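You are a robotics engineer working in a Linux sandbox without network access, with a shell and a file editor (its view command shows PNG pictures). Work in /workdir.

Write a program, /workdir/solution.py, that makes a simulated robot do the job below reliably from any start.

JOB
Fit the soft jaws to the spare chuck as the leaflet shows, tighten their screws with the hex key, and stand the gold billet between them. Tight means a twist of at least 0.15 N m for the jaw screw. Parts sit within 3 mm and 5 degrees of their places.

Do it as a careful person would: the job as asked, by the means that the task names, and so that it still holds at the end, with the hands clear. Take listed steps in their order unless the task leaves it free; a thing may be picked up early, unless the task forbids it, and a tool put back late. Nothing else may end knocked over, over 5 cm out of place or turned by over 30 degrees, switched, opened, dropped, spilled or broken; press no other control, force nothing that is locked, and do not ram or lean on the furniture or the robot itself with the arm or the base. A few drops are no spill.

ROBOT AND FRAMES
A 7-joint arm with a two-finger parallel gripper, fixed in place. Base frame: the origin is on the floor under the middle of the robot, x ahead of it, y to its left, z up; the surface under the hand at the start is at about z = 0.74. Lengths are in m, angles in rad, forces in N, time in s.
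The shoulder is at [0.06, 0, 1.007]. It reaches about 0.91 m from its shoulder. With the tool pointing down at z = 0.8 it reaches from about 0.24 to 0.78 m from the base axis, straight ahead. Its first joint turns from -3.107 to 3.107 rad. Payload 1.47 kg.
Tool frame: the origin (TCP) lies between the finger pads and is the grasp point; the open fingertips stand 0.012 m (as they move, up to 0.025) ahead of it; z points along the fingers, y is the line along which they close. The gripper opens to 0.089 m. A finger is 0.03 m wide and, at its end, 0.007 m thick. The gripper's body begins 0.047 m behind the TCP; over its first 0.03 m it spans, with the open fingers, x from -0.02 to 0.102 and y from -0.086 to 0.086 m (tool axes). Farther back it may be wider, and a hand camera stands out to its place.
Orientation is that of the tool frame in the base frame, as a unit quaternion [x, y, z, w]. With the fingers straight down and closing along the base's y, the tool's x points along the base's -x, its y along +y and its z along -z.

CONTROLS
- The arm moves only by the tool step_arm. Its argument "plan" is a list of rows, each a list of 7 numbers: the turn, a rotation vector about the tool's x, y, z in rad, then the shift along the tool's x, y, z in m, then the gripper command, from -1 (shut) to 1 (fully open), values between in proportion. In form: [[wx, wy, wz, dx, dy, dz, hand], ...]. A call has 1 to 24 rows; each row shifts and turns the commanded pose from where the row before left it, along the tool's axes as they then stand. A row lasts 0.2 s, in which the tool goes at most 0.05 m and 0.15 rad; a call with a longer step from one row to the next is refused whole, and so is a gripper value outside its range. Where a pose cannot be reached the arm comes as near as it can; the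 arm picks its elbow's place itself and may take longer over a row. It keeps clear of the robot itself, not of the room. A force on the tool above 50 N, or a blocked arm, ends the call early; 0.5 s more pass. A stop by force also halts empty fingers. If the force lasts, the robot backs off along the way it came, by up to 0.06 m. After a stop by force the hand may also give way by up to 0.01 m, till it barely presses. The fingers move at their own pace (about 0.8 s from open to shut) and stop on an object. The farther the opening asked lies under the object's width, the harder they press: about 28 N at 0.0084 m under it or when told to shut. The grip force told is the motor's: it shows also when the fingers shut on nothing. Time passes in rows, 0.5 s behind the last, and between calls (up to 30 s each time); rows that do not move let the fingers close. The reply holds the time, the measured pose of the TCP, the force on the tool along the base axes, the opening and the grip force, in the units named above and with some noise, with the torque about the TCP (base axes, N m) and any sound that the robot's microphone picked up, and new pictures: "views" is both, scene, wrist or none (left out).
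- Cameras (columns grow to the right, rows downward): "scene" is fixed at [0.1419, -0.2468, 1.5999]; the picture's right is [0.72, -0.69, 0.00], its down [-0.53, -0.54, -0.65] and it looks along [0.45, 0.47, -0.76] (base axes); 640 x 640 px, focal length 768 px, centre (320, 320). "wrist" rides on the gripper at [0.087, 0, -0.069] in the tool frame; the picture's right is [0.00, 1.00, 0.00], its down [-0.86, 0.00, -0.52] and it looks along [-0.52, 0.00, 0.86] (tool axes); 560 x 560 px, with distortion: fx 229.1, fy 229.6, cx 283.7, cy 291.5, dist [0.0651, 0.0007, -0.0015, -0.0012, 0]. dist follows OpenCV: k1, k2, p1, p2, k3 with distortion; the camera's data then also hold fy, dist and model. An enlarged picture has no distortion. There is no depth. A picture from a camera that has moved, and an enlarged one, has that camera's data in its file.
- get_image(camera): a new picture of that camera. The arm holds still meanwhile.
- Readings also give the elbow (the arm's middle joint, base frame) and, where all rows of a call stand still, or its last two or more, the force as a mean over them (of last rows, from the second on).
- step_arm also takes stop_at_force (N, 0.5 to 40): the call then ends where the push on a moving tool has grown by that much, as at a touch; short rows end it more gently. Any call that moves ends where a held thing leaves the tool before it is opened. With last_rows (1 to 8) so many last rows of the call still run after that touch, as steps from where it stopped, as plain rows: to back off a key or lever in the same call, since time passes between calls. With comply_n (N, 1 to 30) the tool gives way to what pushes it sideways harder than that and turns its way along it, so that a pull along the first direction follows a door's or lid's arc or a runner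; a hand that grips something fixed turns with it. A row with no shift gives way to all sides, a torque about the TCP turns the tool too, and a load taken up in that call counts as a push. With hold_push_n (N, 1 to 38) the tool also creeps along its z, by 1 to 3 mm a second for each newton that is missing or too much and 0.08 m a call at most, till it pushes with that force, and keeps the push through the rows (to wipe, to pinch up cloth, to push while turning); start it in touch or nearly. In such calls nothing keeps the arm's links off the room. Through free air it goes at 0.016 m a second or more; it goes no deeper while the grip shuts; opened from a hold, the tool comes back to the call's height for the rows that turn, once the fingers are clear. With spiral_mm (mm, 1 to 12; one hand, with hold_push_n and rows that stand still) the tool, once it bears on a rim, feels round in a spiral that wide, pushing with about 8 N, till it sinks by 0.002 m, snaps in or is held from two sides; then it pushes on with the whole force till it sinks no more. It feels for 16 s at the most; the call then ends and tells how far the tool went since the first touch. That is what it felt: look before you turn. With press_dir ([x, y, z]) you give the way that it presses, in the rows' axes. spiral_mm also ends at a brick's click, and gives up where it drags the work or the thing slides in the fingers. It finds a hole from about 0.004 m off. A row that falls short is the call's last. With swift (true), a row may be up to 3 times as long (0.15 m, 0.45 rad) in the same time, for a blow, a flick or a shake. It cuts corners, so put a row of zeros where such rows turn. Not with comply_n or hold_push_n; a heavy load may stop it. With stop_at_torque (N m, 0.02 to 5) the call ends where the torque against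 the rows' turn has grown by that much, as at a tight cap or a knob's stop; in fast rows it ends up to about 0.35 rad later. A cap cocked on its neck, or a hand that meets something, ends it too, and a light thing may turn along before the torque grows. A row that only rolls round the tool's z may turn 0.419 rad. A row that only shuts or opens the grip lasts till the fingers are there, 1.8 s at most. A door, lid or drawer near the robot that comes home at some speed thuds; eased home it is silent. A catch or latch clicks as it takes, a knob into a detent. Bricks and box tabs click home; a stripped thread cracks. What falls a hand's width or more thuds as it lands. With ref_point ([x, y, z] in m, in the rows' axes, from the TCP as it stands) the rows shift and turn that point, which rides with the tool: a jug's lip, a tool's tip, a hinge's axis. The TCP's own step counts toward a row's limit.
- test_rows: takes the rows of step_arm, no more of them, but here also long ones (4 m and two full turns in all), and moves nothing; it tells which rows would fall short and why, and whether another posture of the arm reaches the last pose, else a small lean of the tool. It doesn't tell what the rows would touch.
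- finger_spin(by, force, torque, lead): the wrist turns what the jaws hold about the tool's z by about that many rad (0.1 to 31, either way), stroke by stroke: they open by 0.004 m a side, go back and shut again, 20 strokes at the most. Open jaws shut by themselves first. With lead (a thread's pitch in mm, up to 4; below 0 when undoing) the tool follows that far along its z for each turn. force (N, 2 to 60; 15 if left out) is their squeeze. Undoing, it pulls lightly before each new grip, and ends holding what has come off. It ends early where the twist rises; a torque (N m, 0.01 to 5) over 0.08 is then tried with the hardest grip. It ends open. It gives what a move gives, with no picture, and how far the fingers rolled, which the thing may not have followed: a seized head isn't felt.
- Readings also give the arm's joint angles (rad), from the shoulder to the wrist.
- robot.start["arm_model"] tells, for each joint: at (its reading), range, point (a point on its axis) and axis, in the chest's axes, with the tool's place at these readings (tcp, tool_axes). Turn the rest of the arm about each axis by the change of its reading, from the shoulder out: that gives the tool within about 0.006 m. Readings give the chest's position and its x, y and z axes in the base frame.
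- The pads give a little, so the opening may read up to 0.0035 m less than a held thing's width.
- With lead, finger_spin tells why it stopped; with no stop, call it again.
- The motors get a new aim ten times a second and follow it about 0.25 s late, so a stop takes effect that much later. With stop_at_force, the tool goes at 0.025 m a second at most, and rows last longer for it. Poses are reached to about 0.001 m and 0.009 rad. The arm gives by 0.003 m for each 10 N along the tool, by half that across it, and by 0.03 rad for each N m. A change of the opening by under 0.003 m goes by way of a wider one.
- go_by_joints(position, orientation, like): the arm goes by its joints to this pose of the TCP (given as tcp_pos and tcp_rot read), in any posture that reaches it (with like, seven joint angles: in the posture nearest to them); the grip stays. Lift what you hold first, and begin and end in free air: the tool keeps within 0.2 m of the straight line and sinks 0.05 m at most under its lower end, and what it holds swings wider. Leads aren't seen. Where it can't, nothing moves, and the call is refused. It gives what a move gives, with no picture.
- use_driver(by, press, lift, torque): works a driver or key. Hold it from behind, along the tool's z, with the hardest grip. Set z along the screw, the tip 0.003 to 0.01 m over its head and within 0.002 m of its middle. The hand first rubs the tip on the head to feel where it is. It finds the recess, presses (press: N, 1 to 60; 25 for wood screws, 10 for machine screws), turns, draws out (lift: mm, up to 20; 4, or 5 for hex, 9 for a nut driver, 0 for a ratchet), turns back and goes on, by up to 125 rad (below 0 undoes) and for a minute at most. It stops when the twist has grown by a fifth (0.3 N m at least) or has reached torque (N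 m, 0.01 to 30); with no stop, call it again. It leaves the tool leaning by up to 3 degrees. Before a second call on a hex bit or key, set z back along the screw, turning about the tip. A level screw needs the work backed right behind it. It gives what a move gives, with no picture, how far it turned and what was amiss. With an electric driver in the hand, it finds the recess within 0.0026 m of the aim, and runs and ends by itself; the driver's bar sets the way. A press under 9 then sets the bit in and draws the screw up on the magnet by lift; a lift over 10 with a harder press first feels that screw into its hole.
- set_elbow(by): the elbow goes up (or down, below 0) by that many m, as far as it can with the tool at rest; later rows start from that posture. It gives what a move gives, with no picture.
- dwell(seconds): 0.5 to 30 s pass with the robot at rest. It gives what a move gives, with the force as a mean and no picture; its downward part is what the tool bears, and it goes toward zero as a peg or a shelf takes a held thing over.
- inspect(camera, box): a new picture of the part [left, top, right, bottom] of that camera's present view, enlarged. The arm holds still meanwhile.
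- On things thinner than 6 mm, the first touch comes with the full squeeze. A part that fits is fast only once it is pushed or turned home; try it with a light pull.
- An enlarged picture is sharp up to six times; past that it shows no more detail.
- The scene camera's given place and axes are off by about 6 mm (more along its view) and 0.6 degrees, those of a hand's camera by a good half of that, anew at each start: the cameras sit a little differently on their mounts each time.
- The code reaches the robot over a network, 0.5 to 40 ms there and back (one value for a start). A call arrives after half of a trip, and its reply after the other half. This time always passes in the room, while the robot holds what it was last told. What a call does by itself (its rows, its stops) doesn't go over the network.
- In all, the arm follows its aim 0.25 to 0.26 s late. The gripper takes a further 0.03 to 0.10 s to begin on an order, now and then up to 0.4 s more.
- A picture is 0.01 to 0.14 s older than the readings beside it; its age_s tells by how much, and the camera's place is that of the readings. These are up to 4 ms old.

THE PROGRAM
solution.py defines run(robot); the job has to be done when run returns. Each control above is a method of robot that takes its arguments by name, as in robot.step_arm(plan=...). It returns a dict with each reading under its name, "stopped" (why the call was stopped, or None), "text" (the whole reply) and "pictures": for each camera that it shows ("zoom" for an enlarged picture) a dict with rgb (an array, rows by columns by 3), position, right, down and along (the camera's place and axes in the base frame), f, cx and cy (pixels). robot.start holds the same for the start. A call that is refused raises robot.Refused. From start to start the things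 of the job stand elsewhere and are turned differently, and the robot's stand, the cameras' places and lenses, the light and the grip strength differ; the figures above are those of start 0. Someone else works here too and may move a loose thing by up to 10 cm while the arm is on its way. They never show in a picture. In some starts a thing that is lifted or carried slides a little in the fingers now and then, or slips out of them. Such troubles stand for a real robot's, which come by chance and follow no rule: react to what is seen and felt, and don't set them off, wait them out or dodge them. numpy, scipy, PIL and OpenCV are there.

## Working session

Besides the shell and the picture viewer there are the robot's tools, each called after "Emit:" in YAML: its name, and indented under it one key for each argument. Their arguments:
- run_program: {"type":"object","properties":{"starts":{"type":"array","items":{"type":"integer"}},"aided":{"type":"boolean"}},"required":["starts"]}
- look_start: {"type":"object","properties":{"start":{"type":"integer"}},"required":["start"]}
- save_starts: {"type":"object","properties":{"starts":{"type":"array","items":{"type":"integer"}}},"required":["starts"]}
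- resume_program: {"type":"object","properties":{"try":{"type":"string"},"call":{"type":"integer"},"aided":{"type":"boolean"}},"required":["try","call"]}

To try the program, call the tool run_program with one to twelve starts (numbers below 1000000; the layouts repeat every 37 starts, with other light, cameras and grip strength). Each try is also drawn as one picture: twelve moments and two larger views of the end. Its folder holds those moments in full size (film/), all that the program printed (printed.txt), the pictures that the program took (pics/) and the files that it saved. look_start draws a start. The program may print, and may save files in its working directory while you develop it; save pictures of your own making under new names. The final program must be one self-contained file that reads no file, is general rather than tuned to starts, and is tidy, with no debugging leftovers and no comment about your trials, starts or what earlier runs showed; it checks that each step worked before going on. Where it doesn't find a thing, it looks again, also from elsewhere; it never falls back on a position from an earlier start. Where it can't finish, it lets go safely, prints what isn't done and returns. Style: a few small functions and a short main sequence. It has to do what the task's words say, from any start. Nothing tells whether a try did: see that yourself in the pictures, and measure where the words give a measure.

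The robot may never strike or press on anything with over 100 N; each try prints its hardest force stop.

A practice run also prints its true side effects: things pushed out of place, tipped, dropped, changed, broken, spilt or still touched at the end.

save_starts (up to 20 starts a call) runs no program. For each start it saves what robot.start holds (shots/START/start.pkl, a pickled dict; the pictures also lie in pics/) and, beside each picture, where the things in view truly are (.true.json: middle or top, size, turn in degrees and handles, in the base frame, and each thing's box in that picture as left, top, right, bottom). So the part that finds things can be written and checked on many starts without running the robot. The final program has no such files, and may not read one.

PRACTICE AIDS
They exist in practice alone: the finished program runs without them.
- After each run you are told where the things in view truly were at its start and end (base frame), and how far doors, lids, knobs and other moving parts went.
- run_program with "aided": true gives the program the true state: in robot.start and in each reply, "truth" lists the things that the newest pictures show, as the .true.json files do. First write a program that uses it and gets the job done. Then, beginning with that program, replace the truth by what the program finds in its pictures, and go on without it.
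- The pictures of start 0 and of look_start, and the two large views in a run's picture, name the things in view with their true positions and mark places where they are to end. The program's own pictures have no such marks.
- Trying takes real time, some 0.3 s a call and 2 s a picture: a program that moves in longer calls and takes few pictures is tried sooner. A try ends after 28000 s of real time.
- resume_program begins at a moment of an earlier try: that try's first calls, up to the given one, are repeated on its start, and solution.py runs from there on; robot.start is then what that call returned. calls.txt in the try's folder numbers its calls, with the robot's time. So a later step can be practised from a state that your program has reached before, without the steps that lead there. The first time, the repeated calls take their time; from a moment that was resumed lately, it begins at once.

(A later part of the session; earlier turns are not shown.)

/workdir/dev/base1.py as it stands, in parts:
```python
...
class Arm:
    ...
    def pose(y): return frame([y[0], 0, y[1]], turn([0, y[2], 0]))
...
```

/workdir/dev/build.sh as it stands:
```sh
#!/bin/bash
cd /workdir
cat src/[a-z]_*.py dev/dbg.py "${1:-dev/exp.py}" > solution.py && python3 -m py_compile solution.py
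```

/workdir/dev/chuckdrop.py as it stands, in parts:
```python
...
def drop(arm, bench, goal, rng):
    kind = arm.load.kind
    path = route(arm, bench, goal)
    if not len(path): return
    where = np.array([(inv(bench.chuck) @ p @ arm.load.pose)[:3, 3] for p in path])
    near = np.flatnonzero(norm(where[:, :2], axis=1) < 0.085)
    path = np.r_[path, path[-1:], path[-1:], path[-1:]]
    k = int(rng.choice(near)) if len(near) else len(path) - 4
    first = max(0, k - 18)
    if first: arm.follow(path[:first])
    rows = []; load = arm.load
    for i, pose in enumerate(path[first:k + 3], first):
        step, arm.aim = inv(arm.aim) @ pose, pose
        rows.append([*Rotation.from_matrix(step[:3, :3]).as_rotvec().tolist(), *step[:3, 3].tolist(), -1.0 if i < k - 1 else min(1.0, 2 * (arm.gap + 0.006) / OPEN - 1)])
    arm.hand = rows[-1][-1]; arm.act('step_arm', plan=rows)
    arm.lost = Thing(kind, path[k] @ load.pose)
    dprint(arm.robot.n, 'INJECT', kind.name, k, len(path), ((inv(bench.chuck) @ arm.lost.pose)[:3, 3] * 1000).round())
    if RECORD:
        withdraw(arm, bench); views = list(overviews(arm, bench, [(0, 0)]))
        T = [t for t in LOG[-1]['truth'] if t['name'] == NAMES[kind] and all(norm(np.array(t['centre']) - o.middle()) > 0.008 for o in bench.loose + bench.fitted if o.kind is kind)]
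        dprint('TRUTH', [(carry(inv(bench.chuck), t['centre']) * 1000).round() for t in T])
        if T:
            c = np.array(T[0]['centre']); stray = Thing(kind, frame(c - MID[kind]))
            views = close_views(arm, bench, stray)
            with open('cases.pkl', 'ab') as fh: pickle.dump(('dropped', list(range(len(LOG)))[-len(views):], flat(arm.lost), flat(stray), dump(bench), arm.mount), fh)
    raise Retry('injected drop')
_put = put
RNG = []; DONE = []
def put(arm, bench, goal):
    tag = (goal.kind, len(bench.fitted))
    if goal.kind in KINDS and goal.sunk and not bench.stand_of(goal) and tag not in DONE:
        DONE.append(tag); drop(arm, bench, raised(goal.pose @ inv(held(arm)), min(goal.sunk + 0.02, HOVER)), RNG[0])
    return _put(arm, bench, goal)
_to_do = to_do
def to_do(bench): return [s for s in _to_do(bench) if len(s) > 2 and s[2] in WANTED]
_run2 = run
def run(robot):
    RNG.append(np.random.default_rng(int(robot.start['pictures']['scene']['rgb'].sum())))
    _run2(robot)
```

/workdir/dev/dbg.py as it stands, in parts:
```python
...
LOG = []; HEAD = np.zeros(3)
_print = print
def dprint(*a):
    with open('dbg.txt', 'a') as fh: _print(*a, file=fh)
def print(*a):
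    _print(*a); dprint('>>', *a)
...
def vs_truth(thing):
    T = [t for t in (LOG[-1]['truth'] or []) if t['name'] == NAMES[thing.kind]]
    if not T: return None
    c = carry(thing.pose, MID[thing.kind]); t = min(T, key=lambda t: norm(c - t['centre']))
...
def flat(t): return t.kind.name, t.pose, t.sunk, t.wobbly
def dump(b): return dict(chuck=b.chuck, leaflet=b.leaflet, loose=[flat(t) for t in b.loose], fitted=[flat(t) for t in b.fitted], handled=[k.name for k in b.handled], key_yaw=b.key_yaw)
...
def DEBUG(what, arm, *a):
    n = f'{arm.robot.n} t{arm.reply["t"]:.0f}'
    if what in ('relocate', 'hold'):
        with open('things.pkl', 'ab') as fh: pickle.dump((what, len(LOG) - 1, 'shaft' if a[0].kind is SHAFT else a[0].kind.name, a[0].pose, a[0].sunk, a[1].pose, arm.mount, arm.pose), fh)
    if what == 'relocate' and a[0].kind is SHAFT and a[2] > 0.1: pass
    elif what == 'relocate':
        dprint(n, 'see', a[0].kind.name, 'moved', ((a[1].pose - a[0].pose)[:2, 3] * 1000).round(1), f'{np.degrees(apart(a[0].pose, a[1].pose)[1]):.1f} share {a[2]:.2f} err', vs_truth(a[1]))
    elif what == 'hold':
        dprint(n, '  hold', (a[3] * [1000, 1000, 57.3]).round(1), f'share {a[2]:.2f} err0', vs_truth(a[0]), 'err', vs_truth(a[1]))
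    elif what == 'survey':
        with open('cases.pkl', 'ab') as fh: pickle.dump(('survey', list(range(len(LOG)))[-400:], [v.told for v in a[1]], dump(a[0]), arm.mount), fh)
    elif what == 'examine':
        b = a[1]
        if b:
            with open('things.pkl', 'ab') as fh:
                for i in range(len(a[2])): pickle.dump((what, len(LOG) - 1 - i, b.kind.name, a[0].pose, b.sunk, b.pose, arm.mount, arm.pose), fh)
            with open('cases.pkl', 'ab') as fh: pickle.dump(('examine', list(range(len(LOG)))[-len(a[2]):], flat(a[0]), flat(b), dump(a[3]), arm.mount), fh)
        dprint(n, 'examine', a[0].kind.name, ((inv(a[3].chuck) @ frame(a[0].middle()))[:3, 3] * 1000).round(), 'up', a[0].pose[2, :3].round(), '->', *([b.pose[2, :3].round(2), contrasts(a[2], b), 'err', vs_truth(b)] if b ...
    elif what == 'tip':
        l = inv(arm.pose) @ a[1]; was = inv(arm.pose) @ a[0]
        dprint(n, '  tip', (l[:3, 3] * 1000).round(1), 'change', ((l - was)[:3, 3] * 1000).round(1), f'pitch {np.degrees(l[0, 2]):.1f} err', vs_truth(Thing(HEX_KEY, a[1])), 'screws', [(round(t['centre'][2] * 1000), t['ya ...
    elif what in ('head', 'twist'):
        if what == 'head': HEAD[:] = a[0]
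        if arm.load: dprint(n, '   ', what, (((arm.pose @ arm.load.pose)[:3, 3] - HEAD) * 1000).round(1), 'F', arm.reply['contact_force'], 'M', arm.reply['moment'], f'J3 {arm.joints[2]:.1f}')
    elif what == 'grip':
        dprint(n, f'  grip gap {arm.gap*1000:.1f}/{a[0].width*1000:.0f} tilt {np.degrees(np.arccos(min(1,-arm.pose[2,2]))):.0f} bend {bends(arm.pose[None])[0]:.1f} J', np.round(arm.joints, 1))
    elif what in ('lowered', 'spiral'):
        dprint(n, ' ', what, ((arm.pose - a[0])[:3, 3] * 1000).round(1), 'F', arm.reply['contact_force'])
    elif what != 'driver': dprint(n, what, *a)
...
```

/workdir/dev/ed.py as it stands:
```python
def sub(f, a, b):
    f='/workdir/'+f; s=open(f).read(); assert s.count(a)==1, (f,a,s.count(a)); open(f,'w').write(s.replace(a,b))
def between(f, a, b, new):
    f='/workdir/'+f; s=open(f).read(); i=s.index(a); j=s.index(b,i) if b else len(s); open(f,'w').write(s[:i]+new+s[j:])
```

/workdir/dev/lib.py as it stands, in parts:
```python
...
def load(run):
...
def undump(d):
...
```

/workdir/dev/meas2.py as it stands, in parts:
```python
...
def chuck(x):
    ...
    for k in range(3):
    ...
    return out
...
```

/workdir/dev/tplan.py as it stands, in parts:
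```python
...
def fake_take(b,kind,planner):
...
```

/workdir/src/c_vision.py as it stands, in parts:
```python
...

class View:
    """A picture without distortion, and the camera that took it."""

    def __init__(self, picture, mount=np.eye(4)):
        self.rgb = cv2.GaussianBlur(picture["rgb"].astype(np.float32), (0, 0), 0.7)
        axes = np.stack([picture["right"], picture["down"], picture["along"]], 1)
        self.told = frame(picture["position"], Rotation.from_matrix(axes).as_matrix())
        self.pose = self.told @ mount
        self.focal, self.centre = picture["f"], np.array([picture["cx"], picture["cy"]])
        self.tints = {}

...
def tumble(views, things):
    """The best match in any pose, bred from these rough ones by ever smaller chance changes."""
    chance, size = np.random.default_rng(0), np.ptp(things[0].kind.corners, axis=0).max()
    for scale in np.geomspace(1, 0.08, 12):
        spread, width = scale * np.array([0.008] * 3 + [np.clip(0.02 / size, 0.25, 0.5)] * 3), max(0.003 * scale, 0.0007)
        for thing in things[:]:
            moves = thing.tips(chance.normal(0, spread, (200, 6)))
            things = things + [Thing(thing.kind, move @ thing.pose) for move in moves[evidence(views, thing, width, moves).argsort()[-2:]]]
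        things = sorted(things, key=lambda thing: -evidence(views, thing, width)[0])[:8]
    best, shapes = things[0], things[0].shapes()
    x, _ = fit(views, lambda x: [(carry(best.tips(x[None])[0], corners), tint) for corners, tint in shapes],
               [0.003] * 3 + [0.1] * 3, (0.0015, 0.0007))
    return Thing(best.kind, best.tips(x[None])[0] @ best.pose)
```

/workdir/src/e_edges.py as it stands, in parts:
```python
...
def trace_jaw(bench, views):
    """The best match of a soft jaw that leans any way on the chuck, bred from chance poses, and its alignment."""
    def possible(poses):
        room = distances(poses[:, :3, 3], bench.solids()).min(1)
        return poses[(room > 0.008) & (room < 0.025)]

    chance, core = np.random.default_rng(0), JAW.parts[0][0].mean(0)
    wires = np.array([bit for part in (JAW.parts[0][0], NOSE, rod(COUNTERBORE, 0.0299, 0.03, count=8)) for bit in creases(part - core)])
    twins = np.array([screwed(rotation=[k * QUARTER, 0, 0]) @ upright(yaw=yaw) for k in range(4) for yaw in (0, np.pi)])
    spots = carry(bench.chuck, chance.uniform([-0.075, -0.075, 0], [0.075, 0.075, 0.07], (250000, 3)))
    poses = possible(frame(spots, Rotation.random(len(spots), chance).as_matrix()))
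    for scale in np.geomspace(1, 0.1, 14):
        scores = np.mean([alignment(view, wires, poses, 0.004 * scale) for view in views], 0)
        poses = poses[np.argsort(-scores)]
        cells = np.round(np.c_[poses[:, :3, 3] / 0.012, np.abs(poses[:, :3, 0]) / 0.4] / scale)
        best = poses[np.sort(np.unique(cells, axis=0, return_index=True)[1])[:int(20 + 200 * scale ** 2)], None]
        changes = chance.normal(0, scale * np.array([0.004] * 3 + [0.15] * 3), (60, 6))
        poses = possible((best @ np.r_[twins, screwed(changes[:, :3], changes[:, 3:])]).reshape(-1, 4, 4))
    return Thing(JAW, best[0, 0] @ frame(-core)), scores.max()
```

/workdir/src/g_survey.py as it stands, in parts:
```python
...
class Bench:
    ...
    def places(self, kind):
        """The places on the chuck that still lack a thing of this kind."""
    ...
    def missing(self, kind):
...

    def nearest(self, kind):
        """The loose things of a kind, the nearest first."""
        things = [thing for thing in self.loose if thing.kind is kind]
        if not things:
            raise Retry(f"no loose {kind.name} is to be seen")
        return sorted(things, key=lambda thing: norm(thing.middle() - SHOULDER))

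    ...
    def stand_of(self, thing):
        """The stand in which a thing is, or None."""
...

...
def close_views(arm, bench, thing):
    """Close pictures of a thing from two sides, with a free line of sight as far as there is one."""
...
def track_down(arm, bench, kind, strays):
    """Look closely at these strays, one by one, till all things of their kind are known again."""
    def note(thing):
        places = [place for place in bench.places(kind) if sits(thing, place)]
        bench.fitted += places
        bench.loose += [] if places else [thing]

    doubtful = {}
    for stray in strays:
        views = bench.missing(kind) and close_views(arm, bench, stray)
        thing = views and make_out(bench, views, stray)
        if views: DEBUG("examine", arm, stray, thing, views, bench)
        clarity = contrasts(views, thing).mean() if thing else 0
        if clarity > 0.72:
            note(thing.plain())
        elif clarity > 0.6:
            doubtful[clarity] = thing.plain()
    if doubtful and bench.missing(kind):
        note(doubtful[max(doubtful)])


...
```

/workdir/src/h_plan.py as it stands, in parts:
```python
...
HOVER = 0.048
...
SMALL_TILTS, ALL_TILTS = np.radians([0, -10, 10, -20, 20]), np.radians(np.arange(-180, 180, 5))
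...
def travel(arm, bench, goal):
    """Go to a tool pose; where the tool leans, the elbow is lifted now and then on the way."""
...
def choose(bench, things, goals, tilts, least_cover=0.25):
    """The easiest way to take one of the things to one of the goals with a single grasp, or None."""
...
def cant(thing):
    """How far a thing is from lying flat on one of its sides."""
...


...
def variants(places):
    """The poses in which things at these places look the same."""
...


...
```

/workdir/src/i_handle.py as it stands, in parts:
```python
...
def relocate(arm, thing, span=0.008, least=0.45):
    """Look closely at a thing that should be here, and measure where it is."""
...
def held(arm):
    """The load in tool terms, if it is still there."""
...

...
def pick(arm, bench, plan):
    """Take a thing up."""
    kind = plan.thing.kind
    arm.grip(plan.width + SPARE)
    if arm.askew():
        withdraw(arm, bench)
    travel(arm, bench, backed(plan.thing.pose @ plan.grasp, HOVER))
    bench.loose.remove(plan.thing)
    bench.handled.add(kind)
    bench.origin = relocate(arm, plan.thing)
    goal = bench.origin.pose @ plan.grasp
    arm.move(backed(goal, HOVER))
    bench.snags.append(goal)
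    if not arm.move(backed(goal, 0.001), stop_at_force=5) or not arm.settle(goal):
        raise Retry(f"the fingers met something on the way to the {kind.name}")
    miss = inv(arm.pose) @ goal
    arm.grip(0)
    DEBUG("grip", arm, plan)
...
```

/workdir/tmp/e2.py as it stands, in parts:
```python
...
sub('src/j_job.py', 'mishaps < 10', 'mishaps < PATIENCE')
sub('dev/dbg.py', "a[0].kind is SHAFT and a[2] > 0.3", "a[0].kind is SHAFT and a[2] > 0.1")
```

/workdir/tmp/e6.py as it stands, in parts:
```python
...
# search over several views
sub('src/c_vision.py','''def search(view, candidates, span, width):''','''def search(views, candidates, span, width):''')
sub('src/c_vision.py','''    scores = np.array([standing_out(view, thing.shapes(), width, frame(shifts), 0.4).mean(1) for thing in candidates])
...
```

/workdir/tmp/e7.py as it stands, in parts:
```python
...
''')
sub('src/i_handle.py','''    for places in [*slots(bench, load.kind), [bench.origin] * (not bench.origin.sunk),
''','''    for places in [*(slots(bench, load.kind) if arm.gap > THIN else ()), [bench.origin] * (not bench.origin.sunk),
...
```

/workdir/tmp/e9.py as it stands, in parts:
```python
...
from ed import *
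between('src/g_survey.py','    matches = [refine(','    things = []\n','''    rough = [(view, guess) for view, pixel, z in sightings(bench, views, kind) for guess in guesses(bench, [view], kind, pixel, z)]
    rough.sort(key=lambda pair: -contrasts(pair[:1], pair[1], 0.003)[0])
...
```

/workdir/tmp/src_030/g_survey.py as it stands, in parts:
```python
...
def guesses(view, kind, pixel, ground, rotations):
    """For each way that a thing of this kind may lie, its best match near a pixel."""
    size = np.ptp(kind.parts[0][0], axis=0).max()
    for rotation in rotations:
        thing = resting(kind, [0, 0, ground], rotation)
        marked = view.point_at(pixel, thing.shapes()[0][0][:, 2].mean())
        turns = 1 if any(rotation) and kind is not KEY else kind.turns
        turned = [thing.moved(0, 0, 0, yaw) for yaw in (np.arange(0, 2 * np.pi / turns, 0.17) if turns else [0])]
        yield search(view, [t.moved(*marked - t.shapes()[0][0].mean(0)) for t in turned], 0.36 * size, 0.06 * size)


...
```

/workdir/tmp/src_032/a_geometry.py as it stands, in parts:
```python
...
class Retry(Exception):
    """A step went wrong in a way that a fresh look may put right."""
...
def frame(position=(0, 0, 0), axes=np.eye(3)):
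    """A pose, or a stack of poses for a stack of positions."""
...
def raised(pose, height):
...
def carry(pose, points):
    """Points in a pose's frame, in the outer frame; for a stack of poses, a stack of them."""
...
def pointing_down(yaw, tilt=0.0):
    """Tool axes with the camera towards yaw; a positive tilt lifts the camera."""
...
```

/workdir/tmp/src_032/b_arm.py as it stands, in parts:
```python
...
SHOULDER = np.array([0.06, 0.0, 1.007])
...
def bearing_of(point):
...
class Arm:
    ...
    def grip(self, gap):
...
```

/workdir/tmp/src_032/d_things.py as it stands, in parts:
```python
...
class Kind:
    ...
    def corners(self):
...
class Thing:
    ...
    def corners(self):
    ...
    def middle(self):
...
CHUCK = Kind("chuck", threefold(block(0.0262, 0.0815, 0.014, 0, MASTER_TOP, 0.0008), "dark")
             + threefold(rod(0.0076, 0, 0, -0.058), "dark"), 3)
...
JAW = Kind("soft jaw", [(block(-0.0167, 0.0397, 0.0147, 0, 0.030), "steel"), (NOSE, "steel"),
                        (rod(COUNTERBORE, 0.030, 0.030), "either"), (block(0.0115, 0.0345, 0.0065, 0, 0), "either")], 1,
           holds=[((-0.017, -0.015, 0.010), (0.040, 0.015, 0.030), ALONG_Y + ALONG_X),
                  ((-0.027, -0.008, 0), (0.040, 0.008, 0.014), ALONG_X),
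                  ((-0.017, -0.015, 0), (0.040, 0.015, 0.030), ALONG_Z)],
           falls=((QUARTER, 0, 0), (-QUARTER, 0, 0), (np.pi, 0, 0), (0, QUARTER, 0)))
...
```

```bash
cd /workdir/dev; python3 - <<'E'
from ed import *
sub('src/e_edges.py','chance, core = np.random.default_rng(0), JAW.parts[0][0].mean(0)','core = JAW.parts[0][0].mean(0)')
s=open('../src/e_edges.py').read().replace('chance.','CHANCE.').replace('len(spots), chance)','len(spots), random_state=CHANCE)'); open('../src/e_edges.py','w').write(s)
sub('src/c_vision.py','chance, size = np.random.default_rng(0), np.ptp','size = np.ptp')
sub('src/c_vision.py','chance.normal','CHANCE.normal')
sub('src/c_vision.py','''seeing

class View''','''seeing

CHANCE = np.random.default_rng(0)


class View''')
sub('src/g_survey.py','''    if doubtful and bench.missing(kind):''','''    views = kind is JAW and bench.missing(kind) and close_views(arm, bench, Thing(CHUCK, raised(bench.chuck, 0.03)))
    thing, aligned = trace_jaw(bench, views) if views else (None, 0)
    if views: DEBUG("traced", arm, thing, aligned, views, bench)
    if aligned > 0.45:
        note(thing)
    if doubtful and bench.missing(kind):''')
sub('src/g_survey.py','''        """The loose things of a kind, the nearest first."""''','''        """The loose things of a kind, the nearest first; while one lies on the chuck, the others wait."""''')
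sub('src/g_survey.py','''        return sorted(things, key=lambda thing: norm(thing.middle() - SHOULDER))''','''        on_chuck = [thing for thing in things if thing.middle()[2] > self.chuck[2, 3]]
        return sorted(on_chuck or things, key=lambda thing: norm(thing.middle() - SHOULDER))''')
sub('src/i_handle.py','''bench.origin = relocate(arm, plan.thing)''','''bench.origin = plan.thing if kind is JAW and cant(plan.thing) > 0.1 else relocate(arm, plan.thing)''')
sub('dev/dbg.py','''    elif what == 'tip':''','''    elif what == 'traced':
        with open('cases.pkl', 'ab') as fh: pickle.dump(('traced', list(range(len(LOG)))[-len(a[2]):], flat(a[0]), flat(a[0]), dump(a[3]), arm.mount), fh)
        dprint(n, 'traced', ((inv(a[3].chuck) @ frame(a[0].middle()))[:3, 3] * 1000).round(), 'up', a[0].pose[2, :3].round(2), f'{a[1]:.2f} err', vs_truth(a[0]))
    elif what == 'tip':''')
E
cat > tlean2.py <<'E'
from tplan import *
import os
C=pickle.load(open('../tmp/leaning.pkl','rb'))
for r,d,pics,mount,T in C[int(sys.argv[1])::2]:
    b=undump(d); f=f'../tmp/lean_{r}.pkl'
    if not os.path.exists(f): pickle.dump(trace_jaw(b,[View(p,mount) for p in pics[1:]])[0].pose,open(f,'wb'))
    th=Thing(JAW,pickle.load(open(f,'rb'))); b.loose=[t for t in b.loose if t.kind is not JAW]+[th]; t=time.time()
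    print(r[9:],T['tilt'],f"err {norm(carry(th.pose,[.0063,0,.015])-T['centre'])*1000:.0f}",fake_take(b,JAW,lambda things: choose(b, things, variants(b.places(JAW)), SMALL_TILTS,0.35))[0],f'{time.time()-t:.0f}s',flush=True)
E
(python3 tlean2.py 0 > /tmp/o1 2>&1 & python3 tlean2.py 1 > /tmp/o2 2>&1; wait); cat /tmp/o1 /tmp/o2
```

```text
4 27 err 1 sof[S t19/15 w57 d8 c0]  15s
6 90 err 1 sof[S t7/62 w67 d19 c23]  16s
8 52 err 1 sof[S t2/32 w67 d20 c23]  8s
12 22 err 1 sof[S t22/0 w57 d14 c0]  16s
16 36 err 1 sof[S t21/25 w30 d10 c0]  14s
29 0 err 1  0s
25 41 err 0 sof[S t17/2 w67 d34 c23]  23s
27 0 err 1  0s
5 50 err 10 sof[S t4/4 w30 d6 c41] sof[S t60/30 w30 d20 c0]  26s
7 43 err 1 sof[S t29/35 w30 d9 c0]  20s
10 63 err 1 sof[S t31/30 w57 d10 c0]  18s
13 16 err 1 sof[S t16/0 w57 d14 c0]  18s
20 74 err 0 sof[S t58/58 w30 d15 c28] sof[S t5/62 w67 d16 c23]  50s
24 0 err 1  1s
26 49 err 1 drag[t0 [15. -0.]] sof[S t48/48 w30 d15 c48]  38s
```

```bash
cd /workdir; python3 - <<'E'
import sys; sys.path.insert(0,'dev')
from ed import *
between('dev/chuckdrop.py','    if RECORD:','    raise Retry(\'injected','')
between('dev/chuckdrop.py','def put(arm','_to_do =','''def put(arm, bench, goal):
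    kind, rng = goal.kind, RNG[0]
    if kind in KINDS and goal.sunk and not bench.stand_of(goal) and kind not in DONE and rng.random() < 1.2 / len(bench.places(kind)):
        DONE.append(kind)
        if kind is JAW:
            top = max([0.014] + [t.corners()[:, 2].max() - bench.chuck[2, 3] for t in bench.fitted])
            here = carry(bench.chuck, [*rng.uniform(-0.035, 0.035, 2), top + 0.018])
            pose = frame(here, pointing_down(bearing_of(here) + rng.uniform(-2, 2)))
            travel(arm, bench, raised(pose, here[2] - (pose @ held(arm))[2, 3])); arm.grip(arm.gap + 0.012)
            dprint(arm.robot.n, 'INJECT jaw at rest'); raise Retry('injected')
        drop(arm, bench, raised(goal.pose @ inv(held(arm)), min(goal.sunk + 0.02, HOVER)), rng)
    return _put(arm, bench, goal)
''')
sub('dev/chuckdrop.py',"Retry('injected drop')","Retry('injected')")
sub('dev/chuckdrop.py',"    _run2(robot)","    global print\n    print = lambda *a: (dprint('>>', *a), _print(*a) if 'one' in str(a[0])[:8] else None)\n    _run2(robot)")
E
(cat dev/chuckdrop.py; echo 'KINDS = (KEY, JAW, SCREW, BILLET); WANTED = KINDS; PATIENCE = 6') > tmp/x.py; dev/build.sh tmp/x.py
```

```text
(no output)
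```

Emit:
run_program:
  starts: [3,5,7,13,29,31,33,35]
  aided: true

```text
start 3: the program ran to its end; ended at 867 s after 553 calls; force stops 0; side effects: none; picture: runs/035_start3/film.png
truly, at the start (base frame, m): brass drive key middle [0.504, 0.186, 0.749], turned -40.0 degrees; soft jaw middle [0.735, 0.214, 0.755], turned 10.0 degrees; brass drive key middle [0.466, 0.228, 0.749], turned -1.0 degrees; soft jaw middle [0.718, 0.323, 0.755], turned 11.0 degrees; brass drive key middle [0.652, 0.284, 0.749], turned 29.0 degrees; soft jaw middle [0.641, 0.405, 0.755], turned -179.0 degrees; anodized setting billet middle [0.726, -0.112, 0.77], turned 40.0 degrees; jaw screw middle [0.494, -0.105, 0.767], turned -62.0 degrees; jaw screw middle [0.515, -0.145, 0.767], turned -62.0 degrees; jaw screw middle [0.537, -0.186, 0.767], turned -62.0 degrees
truly, at the end (base frame, m): soft jaw middle [0.687, 0.071, 0.835], turned -3.0 degrees; soft jaw middle [0.616, 0.111, 0.835], turned 120.0 degrees; soft jaw middle [0.617, 0.03, 0.835], turned -120.0 degrees; anodized setting billet middle [0.64, 0.07, 0.864], turned 39.0 degrees; jaw screw middle [0.68, 0.07, 0.84], turned -64.0 degrees; jaw screw middle [0.62, 0.105, 0.84], turned -74.0 degrees; jaw screw middle [0.62, 0.036, 0.84], turned -26.0 degrees; screw rack middle [0.515, -0.146, 0.754], turned -62.0 degrees; red-handled hex key middle [0.721, -0.207, 0.804], turned -113.0 degrees
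Done.

start 5: the program ran to its end; ended at 1057 s after 658 calls; force stops 0; side effects: none; picture: runs/035_start5/film.png
truly, at the start (base frame, m): brass drive key middle [0.362, -0.387, 0.749], turned 25.0 degrees; soft jaw middle [0.375, -0.644, 0.755], turned -121.0 degrees; brass drive key middle [0.496, -0.546, 0.749], turned -101.0 degrees; soft jaw middle [0.462, -0.628, 0.755], turned 95.0 degrees; brass drive key middle [0.438, -0.432, 0.749], turned -49.0 degrees; soft jaw middle [0.516, -0.638, 0.755], turned -95.0 degrees; anodized setting billet middle [0.037, -0.642, 0.77], turned 140.0 degrees; jaw screw middle [0.121, -0.384, 0.767], turned 171.0 degrees; jaw screw middle [0.076, -0.377, 0.767], turned 171.0 degrees; jaw screw middle [0.031, -0.37, 0.767], turned 171.0 degrees; red-handled hex key middle [-0.093, -0.66, 0.804], turned -172.0 degrees; key holder middle [-0.093, -0.66, 0.76], turned -172.0 degrees; screw rack middle [0.076, -0.377, 0.754], turned 171.0 degrees
truly, at the end (base frame, m): soft jaw middle [0.221, -0.587, 0.835], turned -90.0 degrees; soft jaw middle [0.18, -0.517, 0.835], turned 150.0 degrees; soft jaw middle [0.26, -0.517, 0.835], turned 30.0 degrees; anodized setting billet middle [0.22, -0.54, 0.864], turned 158.0 degrees; jaw screw middle [0.185, -0.52, 0.84], turned 172.0 degrees; jaw screw middle [0.255, -0.52, 0.84], turned -156.0 degrees; jaw screw middle [0.22, -0.58, 0.84], turned 107.0 degrees; screw rack middle [0.076, -0.376, 0.754], turned 171.0 degrees; red-handled hex key middle [-0.093, -0.66, 0.804], turned -172.0 degrees; key holder middle [-0.093, -0.66, 0.76], turned -172.0 degrees
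Done.

start 7: the program ran to its end; ended at 2826 s after 1477 calls; force stops 0; side effects: none; picture: runs/035_start7/film.png
truly, at the start (base frame, m): brass drive key middle [0.403, -0.364, 0.749], turned -112.0 degrees; soft jaw middle [0.443, -0.581, 0.755], turned -67.0 degrees; brass drive key middle [0.518, -0.516, 0.749], turned -93.0 degrees; soft jaw middle [0.484, -0.703, 0.755], turned -105.0 degrees; brass drive key middle [0.502, -0.572, 0.749], turned 41.0 degrees; soft jaw middle [0.597, -0.492, 0.755], turned -108.0 degrees; anodized setting billet middle [0.042, -0.573, 0.77], turned 157.0 degrees; jaw screw middle [0.097, -0.372, 0.767], turned -152.0 degrees; jaw screw middle [0.056, -0.394, 0.767], turned -152.0 degrees; jaw screw middle [0.016, -0.416, 0.767], turned -152.0 degrees
truly, at the end (base frame, m): soft jaw middle [0.27, -0.586, 0.835], turned -91.0 degrees; soft jaw middle [0.23, -0.517, 0.835], turned 150.0 degrees; soft jaw middle [0.31, -0.516, 0.835], turned 30.0 degrees; anodized setting billet middle [0.042, -0.573, 0.77], turned 157.0 degrees; jaw screw middle [0.276, -0.542, 0.771], turned 0.0 degrees; jaw screw middle [0.305, -0.52, 0.84], turned -107.0 degrees; jaw screw middle [0.27, -0.58, 0.84], turned -101.0 degrees; screw rack middle [0.056, -0.394, 0.754], turned -152.0 degrees; red-handled hex key middle [-0.084, -0.68, 0.804], turned 158.0 degrees
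Not done: fit a screw, stand the billet between the jaws

start 13: the program ran to its end; ended at 1150 s after 697 calls; force stops 0; side effects: none; picture: runs/035_start13/film.png
truly, at the start (base frame, m): brass drive key middle [0.535, 0.339, 0.749], turned -6.0 degrees; soft jaw middle [0.678, 0.353, 0.755], turned 11.0 degrees; brass drive key middle [0.607, 0.391, 0.749], turned -32.0 degrees; soft jaw middle [0.695, 0.423, 0.755], turned -13.0 degrees; brass drive key middle [0.487, 0.357, 0.749], turned 28.0 degrees; soft jaw middle [0.616, 0.527, 0.755], turned -27.0 degrees; anodized setting billet middle [0.691, -0.003, 0.77], turned -53.0 degrees; jaw screw middle [0.526, 0.022, 0.767], turned -115.0 degrees; jaw screw middle [0.506, -0.02, 0.767], turned -115.0 degrees; jaw screw middle [0.487, -0.062, 0.767], turned -115.0 degrees; screw rack middle [0.506, -0.02, 0.754], turned -115.0 degrees; red-handled hex key middle [0.688, -0.112, 0.804], turned -75.0 degrees
truly, at the end (base frame, m): soft jaw middle [0.687, 0.17, 0.835], turned 0.0 degrees; soft jaw middle [0.617, 0.21, 0.835], turned 120.0 degrees; soft jaw middle [0.617, 0.13, 0.835], turned -120.0 degrees; anodized setting billet middle [0.641, 0.17, 0.864], turned 59.0 degrees; jaw screw middle [0.68, 0.17, 0.84], turned 16.0 degrees; jaw screw middle [0.62, 0.205, 0.84], turned -88.0 degrees; jaw screw middle [0.62, 0.136, 0.84], turned -100.0 degrees; screw rack middle [0.506, -0.02, 0.754], turned -116.0 degrees; red-handled hex key middle [0.688, -0.112, 0.804], turned -75.0 degrees; key holder middle [0.688, -0.112, 0.76], turned -75.0 degrees
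Done.

start 29: the program ran to its end; ended at 1999 s after 1170 calls; force stops 0; side effects: none; picture: runs/035_start29/film.png
truly, at the start (base frame, m): brass drive key middle [0.426, 0.365, 0.749], turned -24.0 degrees; soft jaw middle [0.607, 0.385, 0.755], turned -2.0 degrees; brass drive key middle [0.6, 0.452, 0.749], turned -123.0 degrees; soft jaw middle [0.706, 0.447, 0.755], turned -30.0 degrees; brass drive key middle [0.541, 0.486, 0.749], turned 25.0 degrees; soft jaw middle [0.495, 0.589, 0.755], turned 18.0 degrees; anodized setting billet middle [0.704, 0.039, 0.77], turned -118.0 degrees; jaw screw middle [0.521, 0.028, 0.767], turned -71.0 degrees; jaw screw middle [0.536, -0.016, 0.767], turned -71.0 degrees; jaw screw middle [0.551, -0.059, 0.767], turned -71.0 degrees
truly, at the end (base frame, m): soft jaw middle [0.567, 0.179, 0.835], turned -120.0 degrees; soft jaw middle [0.566, 0.26, 0.835], turned 121.0 degrees; soft jaw middle [0.636, 0.221, 0.835], turned 0.0 degrees; anodized setting billet middle [0.59, 0.22, 0.864], turned -48.0 degrees; jaw screw middle [0.57, 0.186, 0.84], turned -52.0 degrees; jaw screw middle [0.57, 0.255, 0.84], turned -43.0 degrees; jaw screw middle [0.63, 0.22, 0.84], turned -74.0 degrees; red-handled hex key middle [0.635, -0.095, 0.804], turned -70.0 degrees; screw rack middle [0.537, -0.017, 0.754], turned -71.0 degrees; key holder middle [0.636, -0.093, 0.76], turned -82.0 degrees
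Done.

start 31: the program ran to its end; ended at 1596 s after 956 calls; force stops 0; side effects: none; picture: runs/035_start31/film.png
truly, at the start (base frame, m): brass drive key middle [0.463, 0.319, 0.749], turned -143.0 degrees; soft jaw middle [0.745, 0.425, 0.755], turned 6.0 degrees; brass drive key middle [0.541, 0.467, 0.749], turned -28.0 degrees; soft jaw middle [0.653, 0.415, 0.755], turned 5.0 degrees; brass drive key middle [0.527, 0.407, 0.749], turned 18.0 degrees; soft jaw middle [0.672, 0.48, 0.755], turned 6.0 degrees; anodized setting billet middle [0.707, 0.031, 0.77], turned -45.0 degrees; jaw screw middle [0.502, 0.081, 0.767], turned -113.0 degrees; jaw screw middle [0.484, 0.039, 0.767], turned -113.0 degrees; jaw screw middle [0.465, -0.004, 0.767], turned -113.0 degrees
truly, at the end (base frame, m): soft jaw middle [0.616, 0.18, 0.835], turned -119.0 degrees; soft jaw middle [0.687, 0.221, 0.835], turned 0.0 degrees; soft jaw middle [0.616, 0.261, 0.835], turned 120.0 degrees; anodized setting billet middle [0.641, 0.221, 0.864], turned 170.0 degrees; jaw screw middle [0.68, 0.22, 0.84], turned -78.0 degrees; jaw screw middle [0.62, 0.186, 0.84], turned 7.0 degrees; jaw screw middle [0.62, 0.255, 0.84], turned -84.0 degrees; screw rack middle [0.483, 0.038, 0.754], turned -114.0 degrees; red-handled hex key middle [0.765, -0.167, 0.804], turned -91.0 degrees
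Done.

start 33: the program ran to its end; ended at 2022 s after 1143 calls; force stops 0; side effects: none; picture: runs/035_start33/film.png
truly, at the start (base frame, m): brass drive key middle [0.437, 0.326, 0.749], turned 89.0 degrees; soft jaw middle [0.642, 0.378, 0.755], turned 78.0 degrees; brass drive key middle [0.557, 0.432, 0.749], turned -28.0 degrees; soft jaw middle [0.642, 0.465, 0.755], turned 6.0 degrees; brass drive key middle [0.465, 0.523, 0.749], turned -112.0 degrees; soft jaw middle [0.537, 0.573, 0.755], turned 22.0 degrees; anodized setting billet middle [0.643, -0.03, 0.77], turned -103.0 degrees; jaw screw middle [0.449, 0.109, 0.767], turned -72.0 degrees; jaw screw middle [0.463, 0.065, 0.767], turned -72.0 degrees; jaw screw middle [0.477, 0.021, 0.767], turned -72.0 degrees; red-handled hex key middle [0.593, -0.139, 0.804], turned -93.0 degrees; screw rack middle [0.463, 0.065, 0.754], turned -72.0 degrees; key holder middle [0.593, -0.139, 0.76], turned -93.0 degrees
truly, at the end (base frame, m): soft jaw middle [0.636, 0.221, 0.835], turned -3.0 degrees; soft jaw middle [0.566, 0.26, 0.835], turned 120.0 degrees; soft jaw middle [0.567, 0.179, 0.835], turned -120.0 degrees; anodized setting billet middle [0.643, -0.03, 0.77], turned -103.0 degrees; jaw screw middle [0.63, 0.22, 0.84], turned -41.0 degrees; jaw screw middle [0.55, 0.213, 0.811], turned -24.0 degrees; jaw screw middle [0.57, 0.255, 0.84], turned -36.0 degrees; red-handled hex key middle [0.593, -0.139, 0.804], turned -93.0 degrees; screw rack middle [0.462, 0.065, 0.754], turned -72.0 degrees; key holder middle [0.593, -0.139, 0.76], turned -93.0 degrees
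Not done: fit a screw, stand the billet between the jaws

start 35: the program ran to its end; ended at 1032 s after 660 calls; force stops 0; side effects: none; picture: runs/035_start35/film.png
truly, at the start (base frame, m): brass drive key middle [0.523, 0.356, 0.749], turned -4.0 degrees; soft jaw middle [0.641, 0.387, 0.755], turned 130.0 degrees; brass drive key middle [0.452, 0.383, 0.749], turned -16.0 degrees; soft jaw middle [0.628, 0.468, 0.755], turned 30.0 degrees; brass drive key middle [0.458, 0.434, 0.749], turned -23.0 degrees; soft jaw middle [0.611, 0.548, 0.755], turned -147.0 degrees; anodized setting billet middle [0.634, 0.047, 0.77], turned -94.0 degrees; jaw screw middle [0.546, -0.009, 0.767], turned -113.0 degrees; jaw screw middle [0.528, -0.051, 0.767], turned -113.0 degrees; jaw screw middle [0.51, -0.093, 0.767], turned -113.0 degrees; screw rack middle [0.528, -0.051, 0.754], turned -113.0 degrees; red-handled hex key middle [0.7, -0.088, 0.804], turned -59.0 degrees; key holder middle [0.7, -0.088, 0.76], turned -59.0 degrees
truly, at the end (base frame, m): soft jaw middle [0.566, 0.18, 0.835], turned -117.0 degrees; soft jaw middle [0.637, 0.221, 0.835], turned -4.0 degrees; soft jaw middle [0.566, 0.26, 0.835], turned 120.0 degrees; anodized setting billet middle [0.59, 0.22, 0.864], turned 90.0 degrees; jaw screw middle [0.57, 0.186, 0.84], turned -132.0 degrees; jaw screw middle [0.57, 0.255, 0.84], turned -79.0 degrees; jaw screw middle [0.63, 0.22, 0.84], turned -73.0 degrees; red-handled hex key middle [0.7, -0.088, 0.804], turned -59.0 degrees; screw rack middle [0.528, -0.051, 0.754], turned -114.0 degrees; key holder middle [0.7, -0.088, 0.76], turned -59.0 degrees
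Done.
```

```bash
cd /workdir; for s in 3 5 13 35 31 29; do echo == $s; dev/lg2 035_start$s 0 9999 105 | grep -v "grip gap.*tilt [0-9]$\|>> injected\|'heard'" | sed 's/ err .*//; s/ p \[.*//'; done
```

```text
== 3
104 INJECT key 29 34 [-31 55 34]
131 t212 ex key [-38 60 23] up [0 0 1] -> [0 0 1] [0.98 0.95]
195 INJECT jaw at rest
218 t356 ex soft jaw [66 -267 -51] up [0 1 0] -> [-1 0 0] [0.25 0.46]
231 t394 ex soft jaw [77 -298 -33] up [-1 0 0] -> [0 -1 0] [0 0.13]
243 t428 ex soft jaw [13 16 15] up [0 0 1] -> [0 0 1] [0.77 0.89]
275 t485 grip gap 30.4/30 tilt 10
349 INJECT screw 10 14 [-20 35 60]
375 t629 ex screw [-20 35 34] up [0 0 1] -> [0 0 1] [0.5 0.46]
388 t656 ex screw [-192 94 -59] up [-1 0 0] -> [-1 0 0.07] [0.92 0.95]
409 t689 grip gap 12.8/13 tilt 26
480 INJECT billet 8 13 [0 -0 94]
507 t814 ex billet [25 -38 30] up [0 0 1] -> [0 0 1] [0.94 0.73]
>> Done.
== 5
84 t142 spiral [0.1 0.5 -0.2] F [0.6, -0.5, 1.2]
109 INJECT key 23 31 [-45 67 34]
141 t223 ex key [-50 171 -60] up [0 1 0] -> [0 1 0] [0.99 0.97]
197 t307 spiral [-2.2 0.5 0 ] F [-0.3, 0.0, 0.0]
215 t326 grip gap 29.7/30 tilt 10
218 INJECT jaw at rest
245 t397 ex soft jaw [124 -293 -33] up [-1 0 0] -> [-1 0 0] [0.25 0.3 ]
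258 t436 ex soft jaw [101 -316 -51] up [0 1 0] -> [-1 0 0] [0.69 0 ]
271 t475 ex soft jaw [-81 -116 -13] up [-1 0 0] -> [-1 0 0] [0.51 0.03]
285 t512 ex soft jaw [38 64 33] up [-1 0 0] -> [-1 0 0] [0.05 0.42]
299 t549 traced [-11 6 29] up [0.02 0 1 ] 0.61
338 t611 grip gap 30.1/30 tilt 10
370 t651 grip gap 30.0/30 tilt 20
451 INJECT screw 8 14 [18 -32 60]
479 t803 ex screw [-82 -168 -59] up [-1 0 0] -> [-1 0 0.07] [0.88 0.93]
501 t835 grip gap 12.8/13 tilt 26
572 INJECT billet 9 13 [-0 0 64]
626 t1017 ex billet [10 -14 89] up [0 0 1] -> [0 0 1] [0.93 0.9 ]
>> Done.
== 13
55 INJECT key 8 14 [40 31 34]
81 t154 ex key [-4 78 9] up [0 0 1] -> [0 0 1] [1 0.98]
86 t178 dragged [48 -13 0] [48 -13 -0] tilt 0
97 t195 ex key [45 66 9] up [0 0 1] -> [0 0 1] [1 0.97]
129 t235 spiral [-1.1 -0.3 0.1] F [1.0, 0.6, 0.6]
217 INJECT jaw at rest
244 t397 ex soft jaw [41 -264 -33] up [-1 0 0] -> [0 -1 0] [0 0.33]
257 t438 ex soft jaw [29 -289 -51] up [0 -1 0] -> [-1 0 0] [0.56 0 ]
271 t479 ex soft jaw [70 -116 -20] up [-1 0 0] -> [-1 0 0] [0.51 0.06]
285 t515 ex soft jaw [-8 -271 31] up [-1 0 0] -> [-1 0 0] [-0.15 0.39]
297 t544 traced [-18 4 29] up [0.01 -0.01 1 ] 0.58
353 t619 grip gap 29.9/30 tilt 20
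380 t656 grip gap 57.7/57 tilt 20
423 INJECT screw 5 10 [-20 -35 60]
450 t765 ex screw [40 0 34] up [0 0 1] -> [0 0 1] [0.07 0.43]
464 t794 ex screw [-49 -118 -59] up [-1 0 0] -> [-0.94 -0.29 -0.2 ] [0.82 0.88]
534 t914 grip gap 12.8/13 tilt 41
587 INJECT billet 9 19 [27 -70 94]
615 t1026 ex billet [114 -252 -44] up [-1 0 0] -> [-1 0 0] [0.93 0.94]
620 t1049 dragged [-21 77 0] [-21 80 -1] tilt 0
633 t1068 ex billet [93 -174 -44] up [-1 0 0] -> [-1 0 0] [0.93 0.95]
644 t1090 grip gap 43.1/44 tilt 25
>> Done.
== 35
47 t95 see key moved [-1.3 -6.2] 4.9 share 0.00
>> the key is not where it should be
78 t145 ex key [-200 99 -57] up [0 0 1] -> [0 0 1] [0.99 0.95]
125 t211 spiral [-1.1 -0.6 2.8] F [-1.2, 1.0, 0.9]
139 INJECT key 9 14 [-32 55 34]
168 t276 ex key [-34 -52 33] up [0 0 1] -> [-1 0 0] [0.41 0.57]
180 t297 ex key [26 296 -57] up [0 0 1] -> [0 0 1] [1 1]
185 t317 dragged [-99 -99 0] [-101 -98 -0] tilt 20
200 t338 ex key [-74 196 -57] up [0 0 1] -> [0 0 1] [0.98 0.98]
264 t415 grip gap 29.9/30 tilt 10
266 t=417.5 the held thing left the tool
>> the held thing left the tool
292 t481 ex soft jaw [28 257 -51] up [0 0 1] -> [0 0 1] [0.84 0.84]
304 t504 grip gap 29.9/30 tilt 10
343 t543 grip gap 30.0/30 tilt 20
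370 INJECT screw 7 14 [-13 -36 60]
398 t633 ex screw [40 0 34] up [0 0 1] -> [-0.51 0.24 0.83] [0.76 0.39]
412 t660 ex screw [-20 -35 34] up [0 0 1] -> [0 0 1] [0.36 0.55]
426 t690 ex screw [-30 -125 -59] up [-1 0 0] -> [-1 0 0.07] [0.57 0.73]
440 t718 ex screw [-44 -149 -39] up [0 0 1] -> [-1 0 0.07] [0.59 0.95]
534 t868 grip gap 12.8/13 tilt 61
603 INJECT billet 7 12 [0 0 94]
632 t994 ex billet [35 -61 30] up [0 0 1] -> [0 0 1] [0.96 0.91]
>> Done.
== 31
62 t114 spiral [-0.6 -0.4 0.1] F [-0.7, -0.9, 0.1]
77 INJECT key 11 19 [-40 2 34]
103 t180 ex key [-58 8 6] up [0 1 0] -> [0 1 0] [1 0.98]
116 t209 grip gap 21.8/22 tilt 55
163 t265 spiral [-1 -2.2 0.2] F [0.4, 0.2, 1.9]
191 t305 spiral [-0.8 -0.1 0.2] F [0.3, 1.4, 0.4]
204 t320 grip gap 29.9/30 tilt 10
224 t345 grip gap 30.1/30 tilt 20
257 t388 grip gap 30.1/30 tilt 30
299 INJECT jaw at rest
324 t505 ex soft jaw [126 -372 -51] up [0 -1 0] -> [0 -1 0] [0.1 0 ]
337 t536 ex soft jaw [158 -194 -33] up [-1 0 0] -> [-1 0 0] [0.55 -0.07]
351 t585 ex soft jaw [69 -118 -13] up [-1 0 0] -> [-1 0 0] [0.52 0.07]
365 t622 ex soft jaw [-71 -74 -17] up [-1 0 0] -> [-1 0 0] [0.25 0.33]
377 t660 traced [20 34 44] up [-0.78 0.01 -0.63] 0.51
386 t702 grip gap 30.0/30 tilt 54
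409 t728 see soft jaw moved [8.4 -4.9] 0.6 share 0.31
>> the soft jaw is not where it should be
442 t805 ex soft jaw [-109 195 -51] up [0 0 -1] -> [0 0 -1] [0.96 0.99]
448 t826 see soft jaw moved [-10.1 -6.4] 15.3 share 0.01
>> the soft jaw is not where it should be
475 t892 ex soft jaw [-37 194 -51] up [0 0 -1] -> [0 0 -1] [0.97 0.99]
487 t929 grip gap 67.1/67 tilt 30
610 INJECT screw 9 14 [40 -0 60]
639 t1123 ex screw [19 -34 7] up [-1 0 0] -> [-1 0 0.07] [0.86 0.58]
651 t1147 ex screw [-8 58 57] up [-1 0 0] -> [-0.26 -0.92 0.28] [0.52 0.48]
665 t1172 ex screw [-13 -65 21] up [-1 0 0] -> [-0.66 0.71 0.25] [0.82 0.64]
669 t1192 dragged [35 -35 0] [-1 -1 -10] tilt 20
681 t1210 ex screw [33 -55 8] up [-1 0 0] -> [-1 0 0.07] [0.74 0.81]
689 t1238 dragged [35 -35 0] [34 -36 -13] tilt 57
699 t1252 ex screw [35 -52 5] up [-1 0 0] -> [-1 0 0.07] [0.88 0.8 ]
704 t1271 dragged [25 -43 0] [25 -45 -13] tilt 0
716 t1289 ex screw [36 -57 7] up [-1 0 0] -> [-1 0 0.07] [0.99 0.88]
786 t1384 grip gap 12.8/13 tilt 61
854 INJECT billet 8 13 [0 -0 94]
883 t1503 ex billet [-95 -364 -44] up [-1 0 0] -> [-1 0 0] [0.87 0.96]
>> Done.
== 29
56 INJECT key 7 11 [63 -0 34]
86 t155 ex key [106 32 -55] up [-1 0 0] -> [-1 0 0] [0.93 1 ]
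177 t285 grip gap 11.9/12 tilt 55
>> the held thing left the tool
251 t404 ex soft jaw [48 165 -51] up [0 0 -1] -> [0 0 -1] [0.97 0.83]
264 t429 grip gap 30.3/30 tilt 10
268 INJECT jaw at rest
293 t505 ex soft jaw [27 -318 -51] up [0 -1 0] -> [-1 0 0] [0.52 0.34]
306 t543 ex soft jaw [-82 -116 -13] up [-1 0 0] -> [-1 0 0] [0.46 0.15]
319 t580 ex soft jaw [-72 74 -15] up [-1 0 0] -> [0 -1 0] [0.04 0.53]
332 t620 ex soft jaw [-71 114 -13] up [-1 0 0] -> [-1 0 0] [0.01 0.48]
346 t656 traced [46 9 30] up [0.65 0.73 -0.19] 0.34
364 t=696.9 {'out of reach, approached as far as the arm can': 'row 2 (row 2: the arm is stretched; short
364 SHORT [0 0 -0.01] 3 polar [1.24 0.68 1.08 -1.24 -0.33 -0.11]
384 t762 ex soft jaw [27 -318 -51] up [0 -1 0] -> [-1 0 0] [0.51 0.36]
397 t797 ex soft jaw [-72 74 -15] up [-1 0 0] -> [0 -1 0] [0.04 0.52]
410 t835 ex soft jaw [58 -15 33] up [-1 0 0] -> [-1 0 0] [-0.03 0.56]
423 t872 ex soft jaw [44 -47 15] up [0 0 -1] -> [-0.96 0.24 -0.11] [0 0.66]
436 t905 traced [3 -13 17] up [-0.46 0.69 0.56] 0.54
449 t943 grip gap 29.9/30 tilt 59
466 t965 see soft jaw moved [0.6 -0.3] 0.1 share 0.34
>> the soft jaw is not where it should be
496 t1033 ex soft jaw [-114 195 -51] up [0 0 1] -> [0 0 1] [0.96 0.85]
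>> the soft jaw did not come up
519 t=1060.1 the held thing left the tool
550 t1124 ex soft jaw [-105 213 -51] up [0 0 1] -> [0 0 1] [0.94 0.85]
594 t1184 grip gap 67.3/67 tilt 20
625 t1229 grip gap 67.4/67 tilt 30
654 t1268 grip gap 67.3/67 tilt 60
703 INJECT screw 9 13 [-20 35 60]
732 t1375 ex screw [-20 35 34] up [0 0 1] -> [0 0 1] [0.49 0.58]
746 t1401 ex screw [-20 -35 34] up [0 0 1] -> [0 0 1] [0.42 0.51]
759 t1427 ex screw [-36 231 -59] up [-1 0 0] -> [-1 0 0.07] [0.98 0.98]
838 t1530 grip gap 12.9/13 tilt 46
904 INJECT billet 7 15 [49 -61 94]
936 t1654 ex billet [69 -158 -44] up [-1 0 0] -> [-1 0 0] [0.96 0.97]
>> the fingers met something on the way to the billet
1006 t1769 ex billet [57 -200 -44] up [-1 0 0] -> [-1 0 0] [0.96 0.89]
1031 t=1809.7 the held thing left the tool
>> the held thing left the tool
1060 t1856 ex billet [67 -201 -44] up [-1 0 0] -> [-1 0 0] [0.95 0.89]
1119 t1944 grip gap 43.5/44 tilt 25
>> Done.
```

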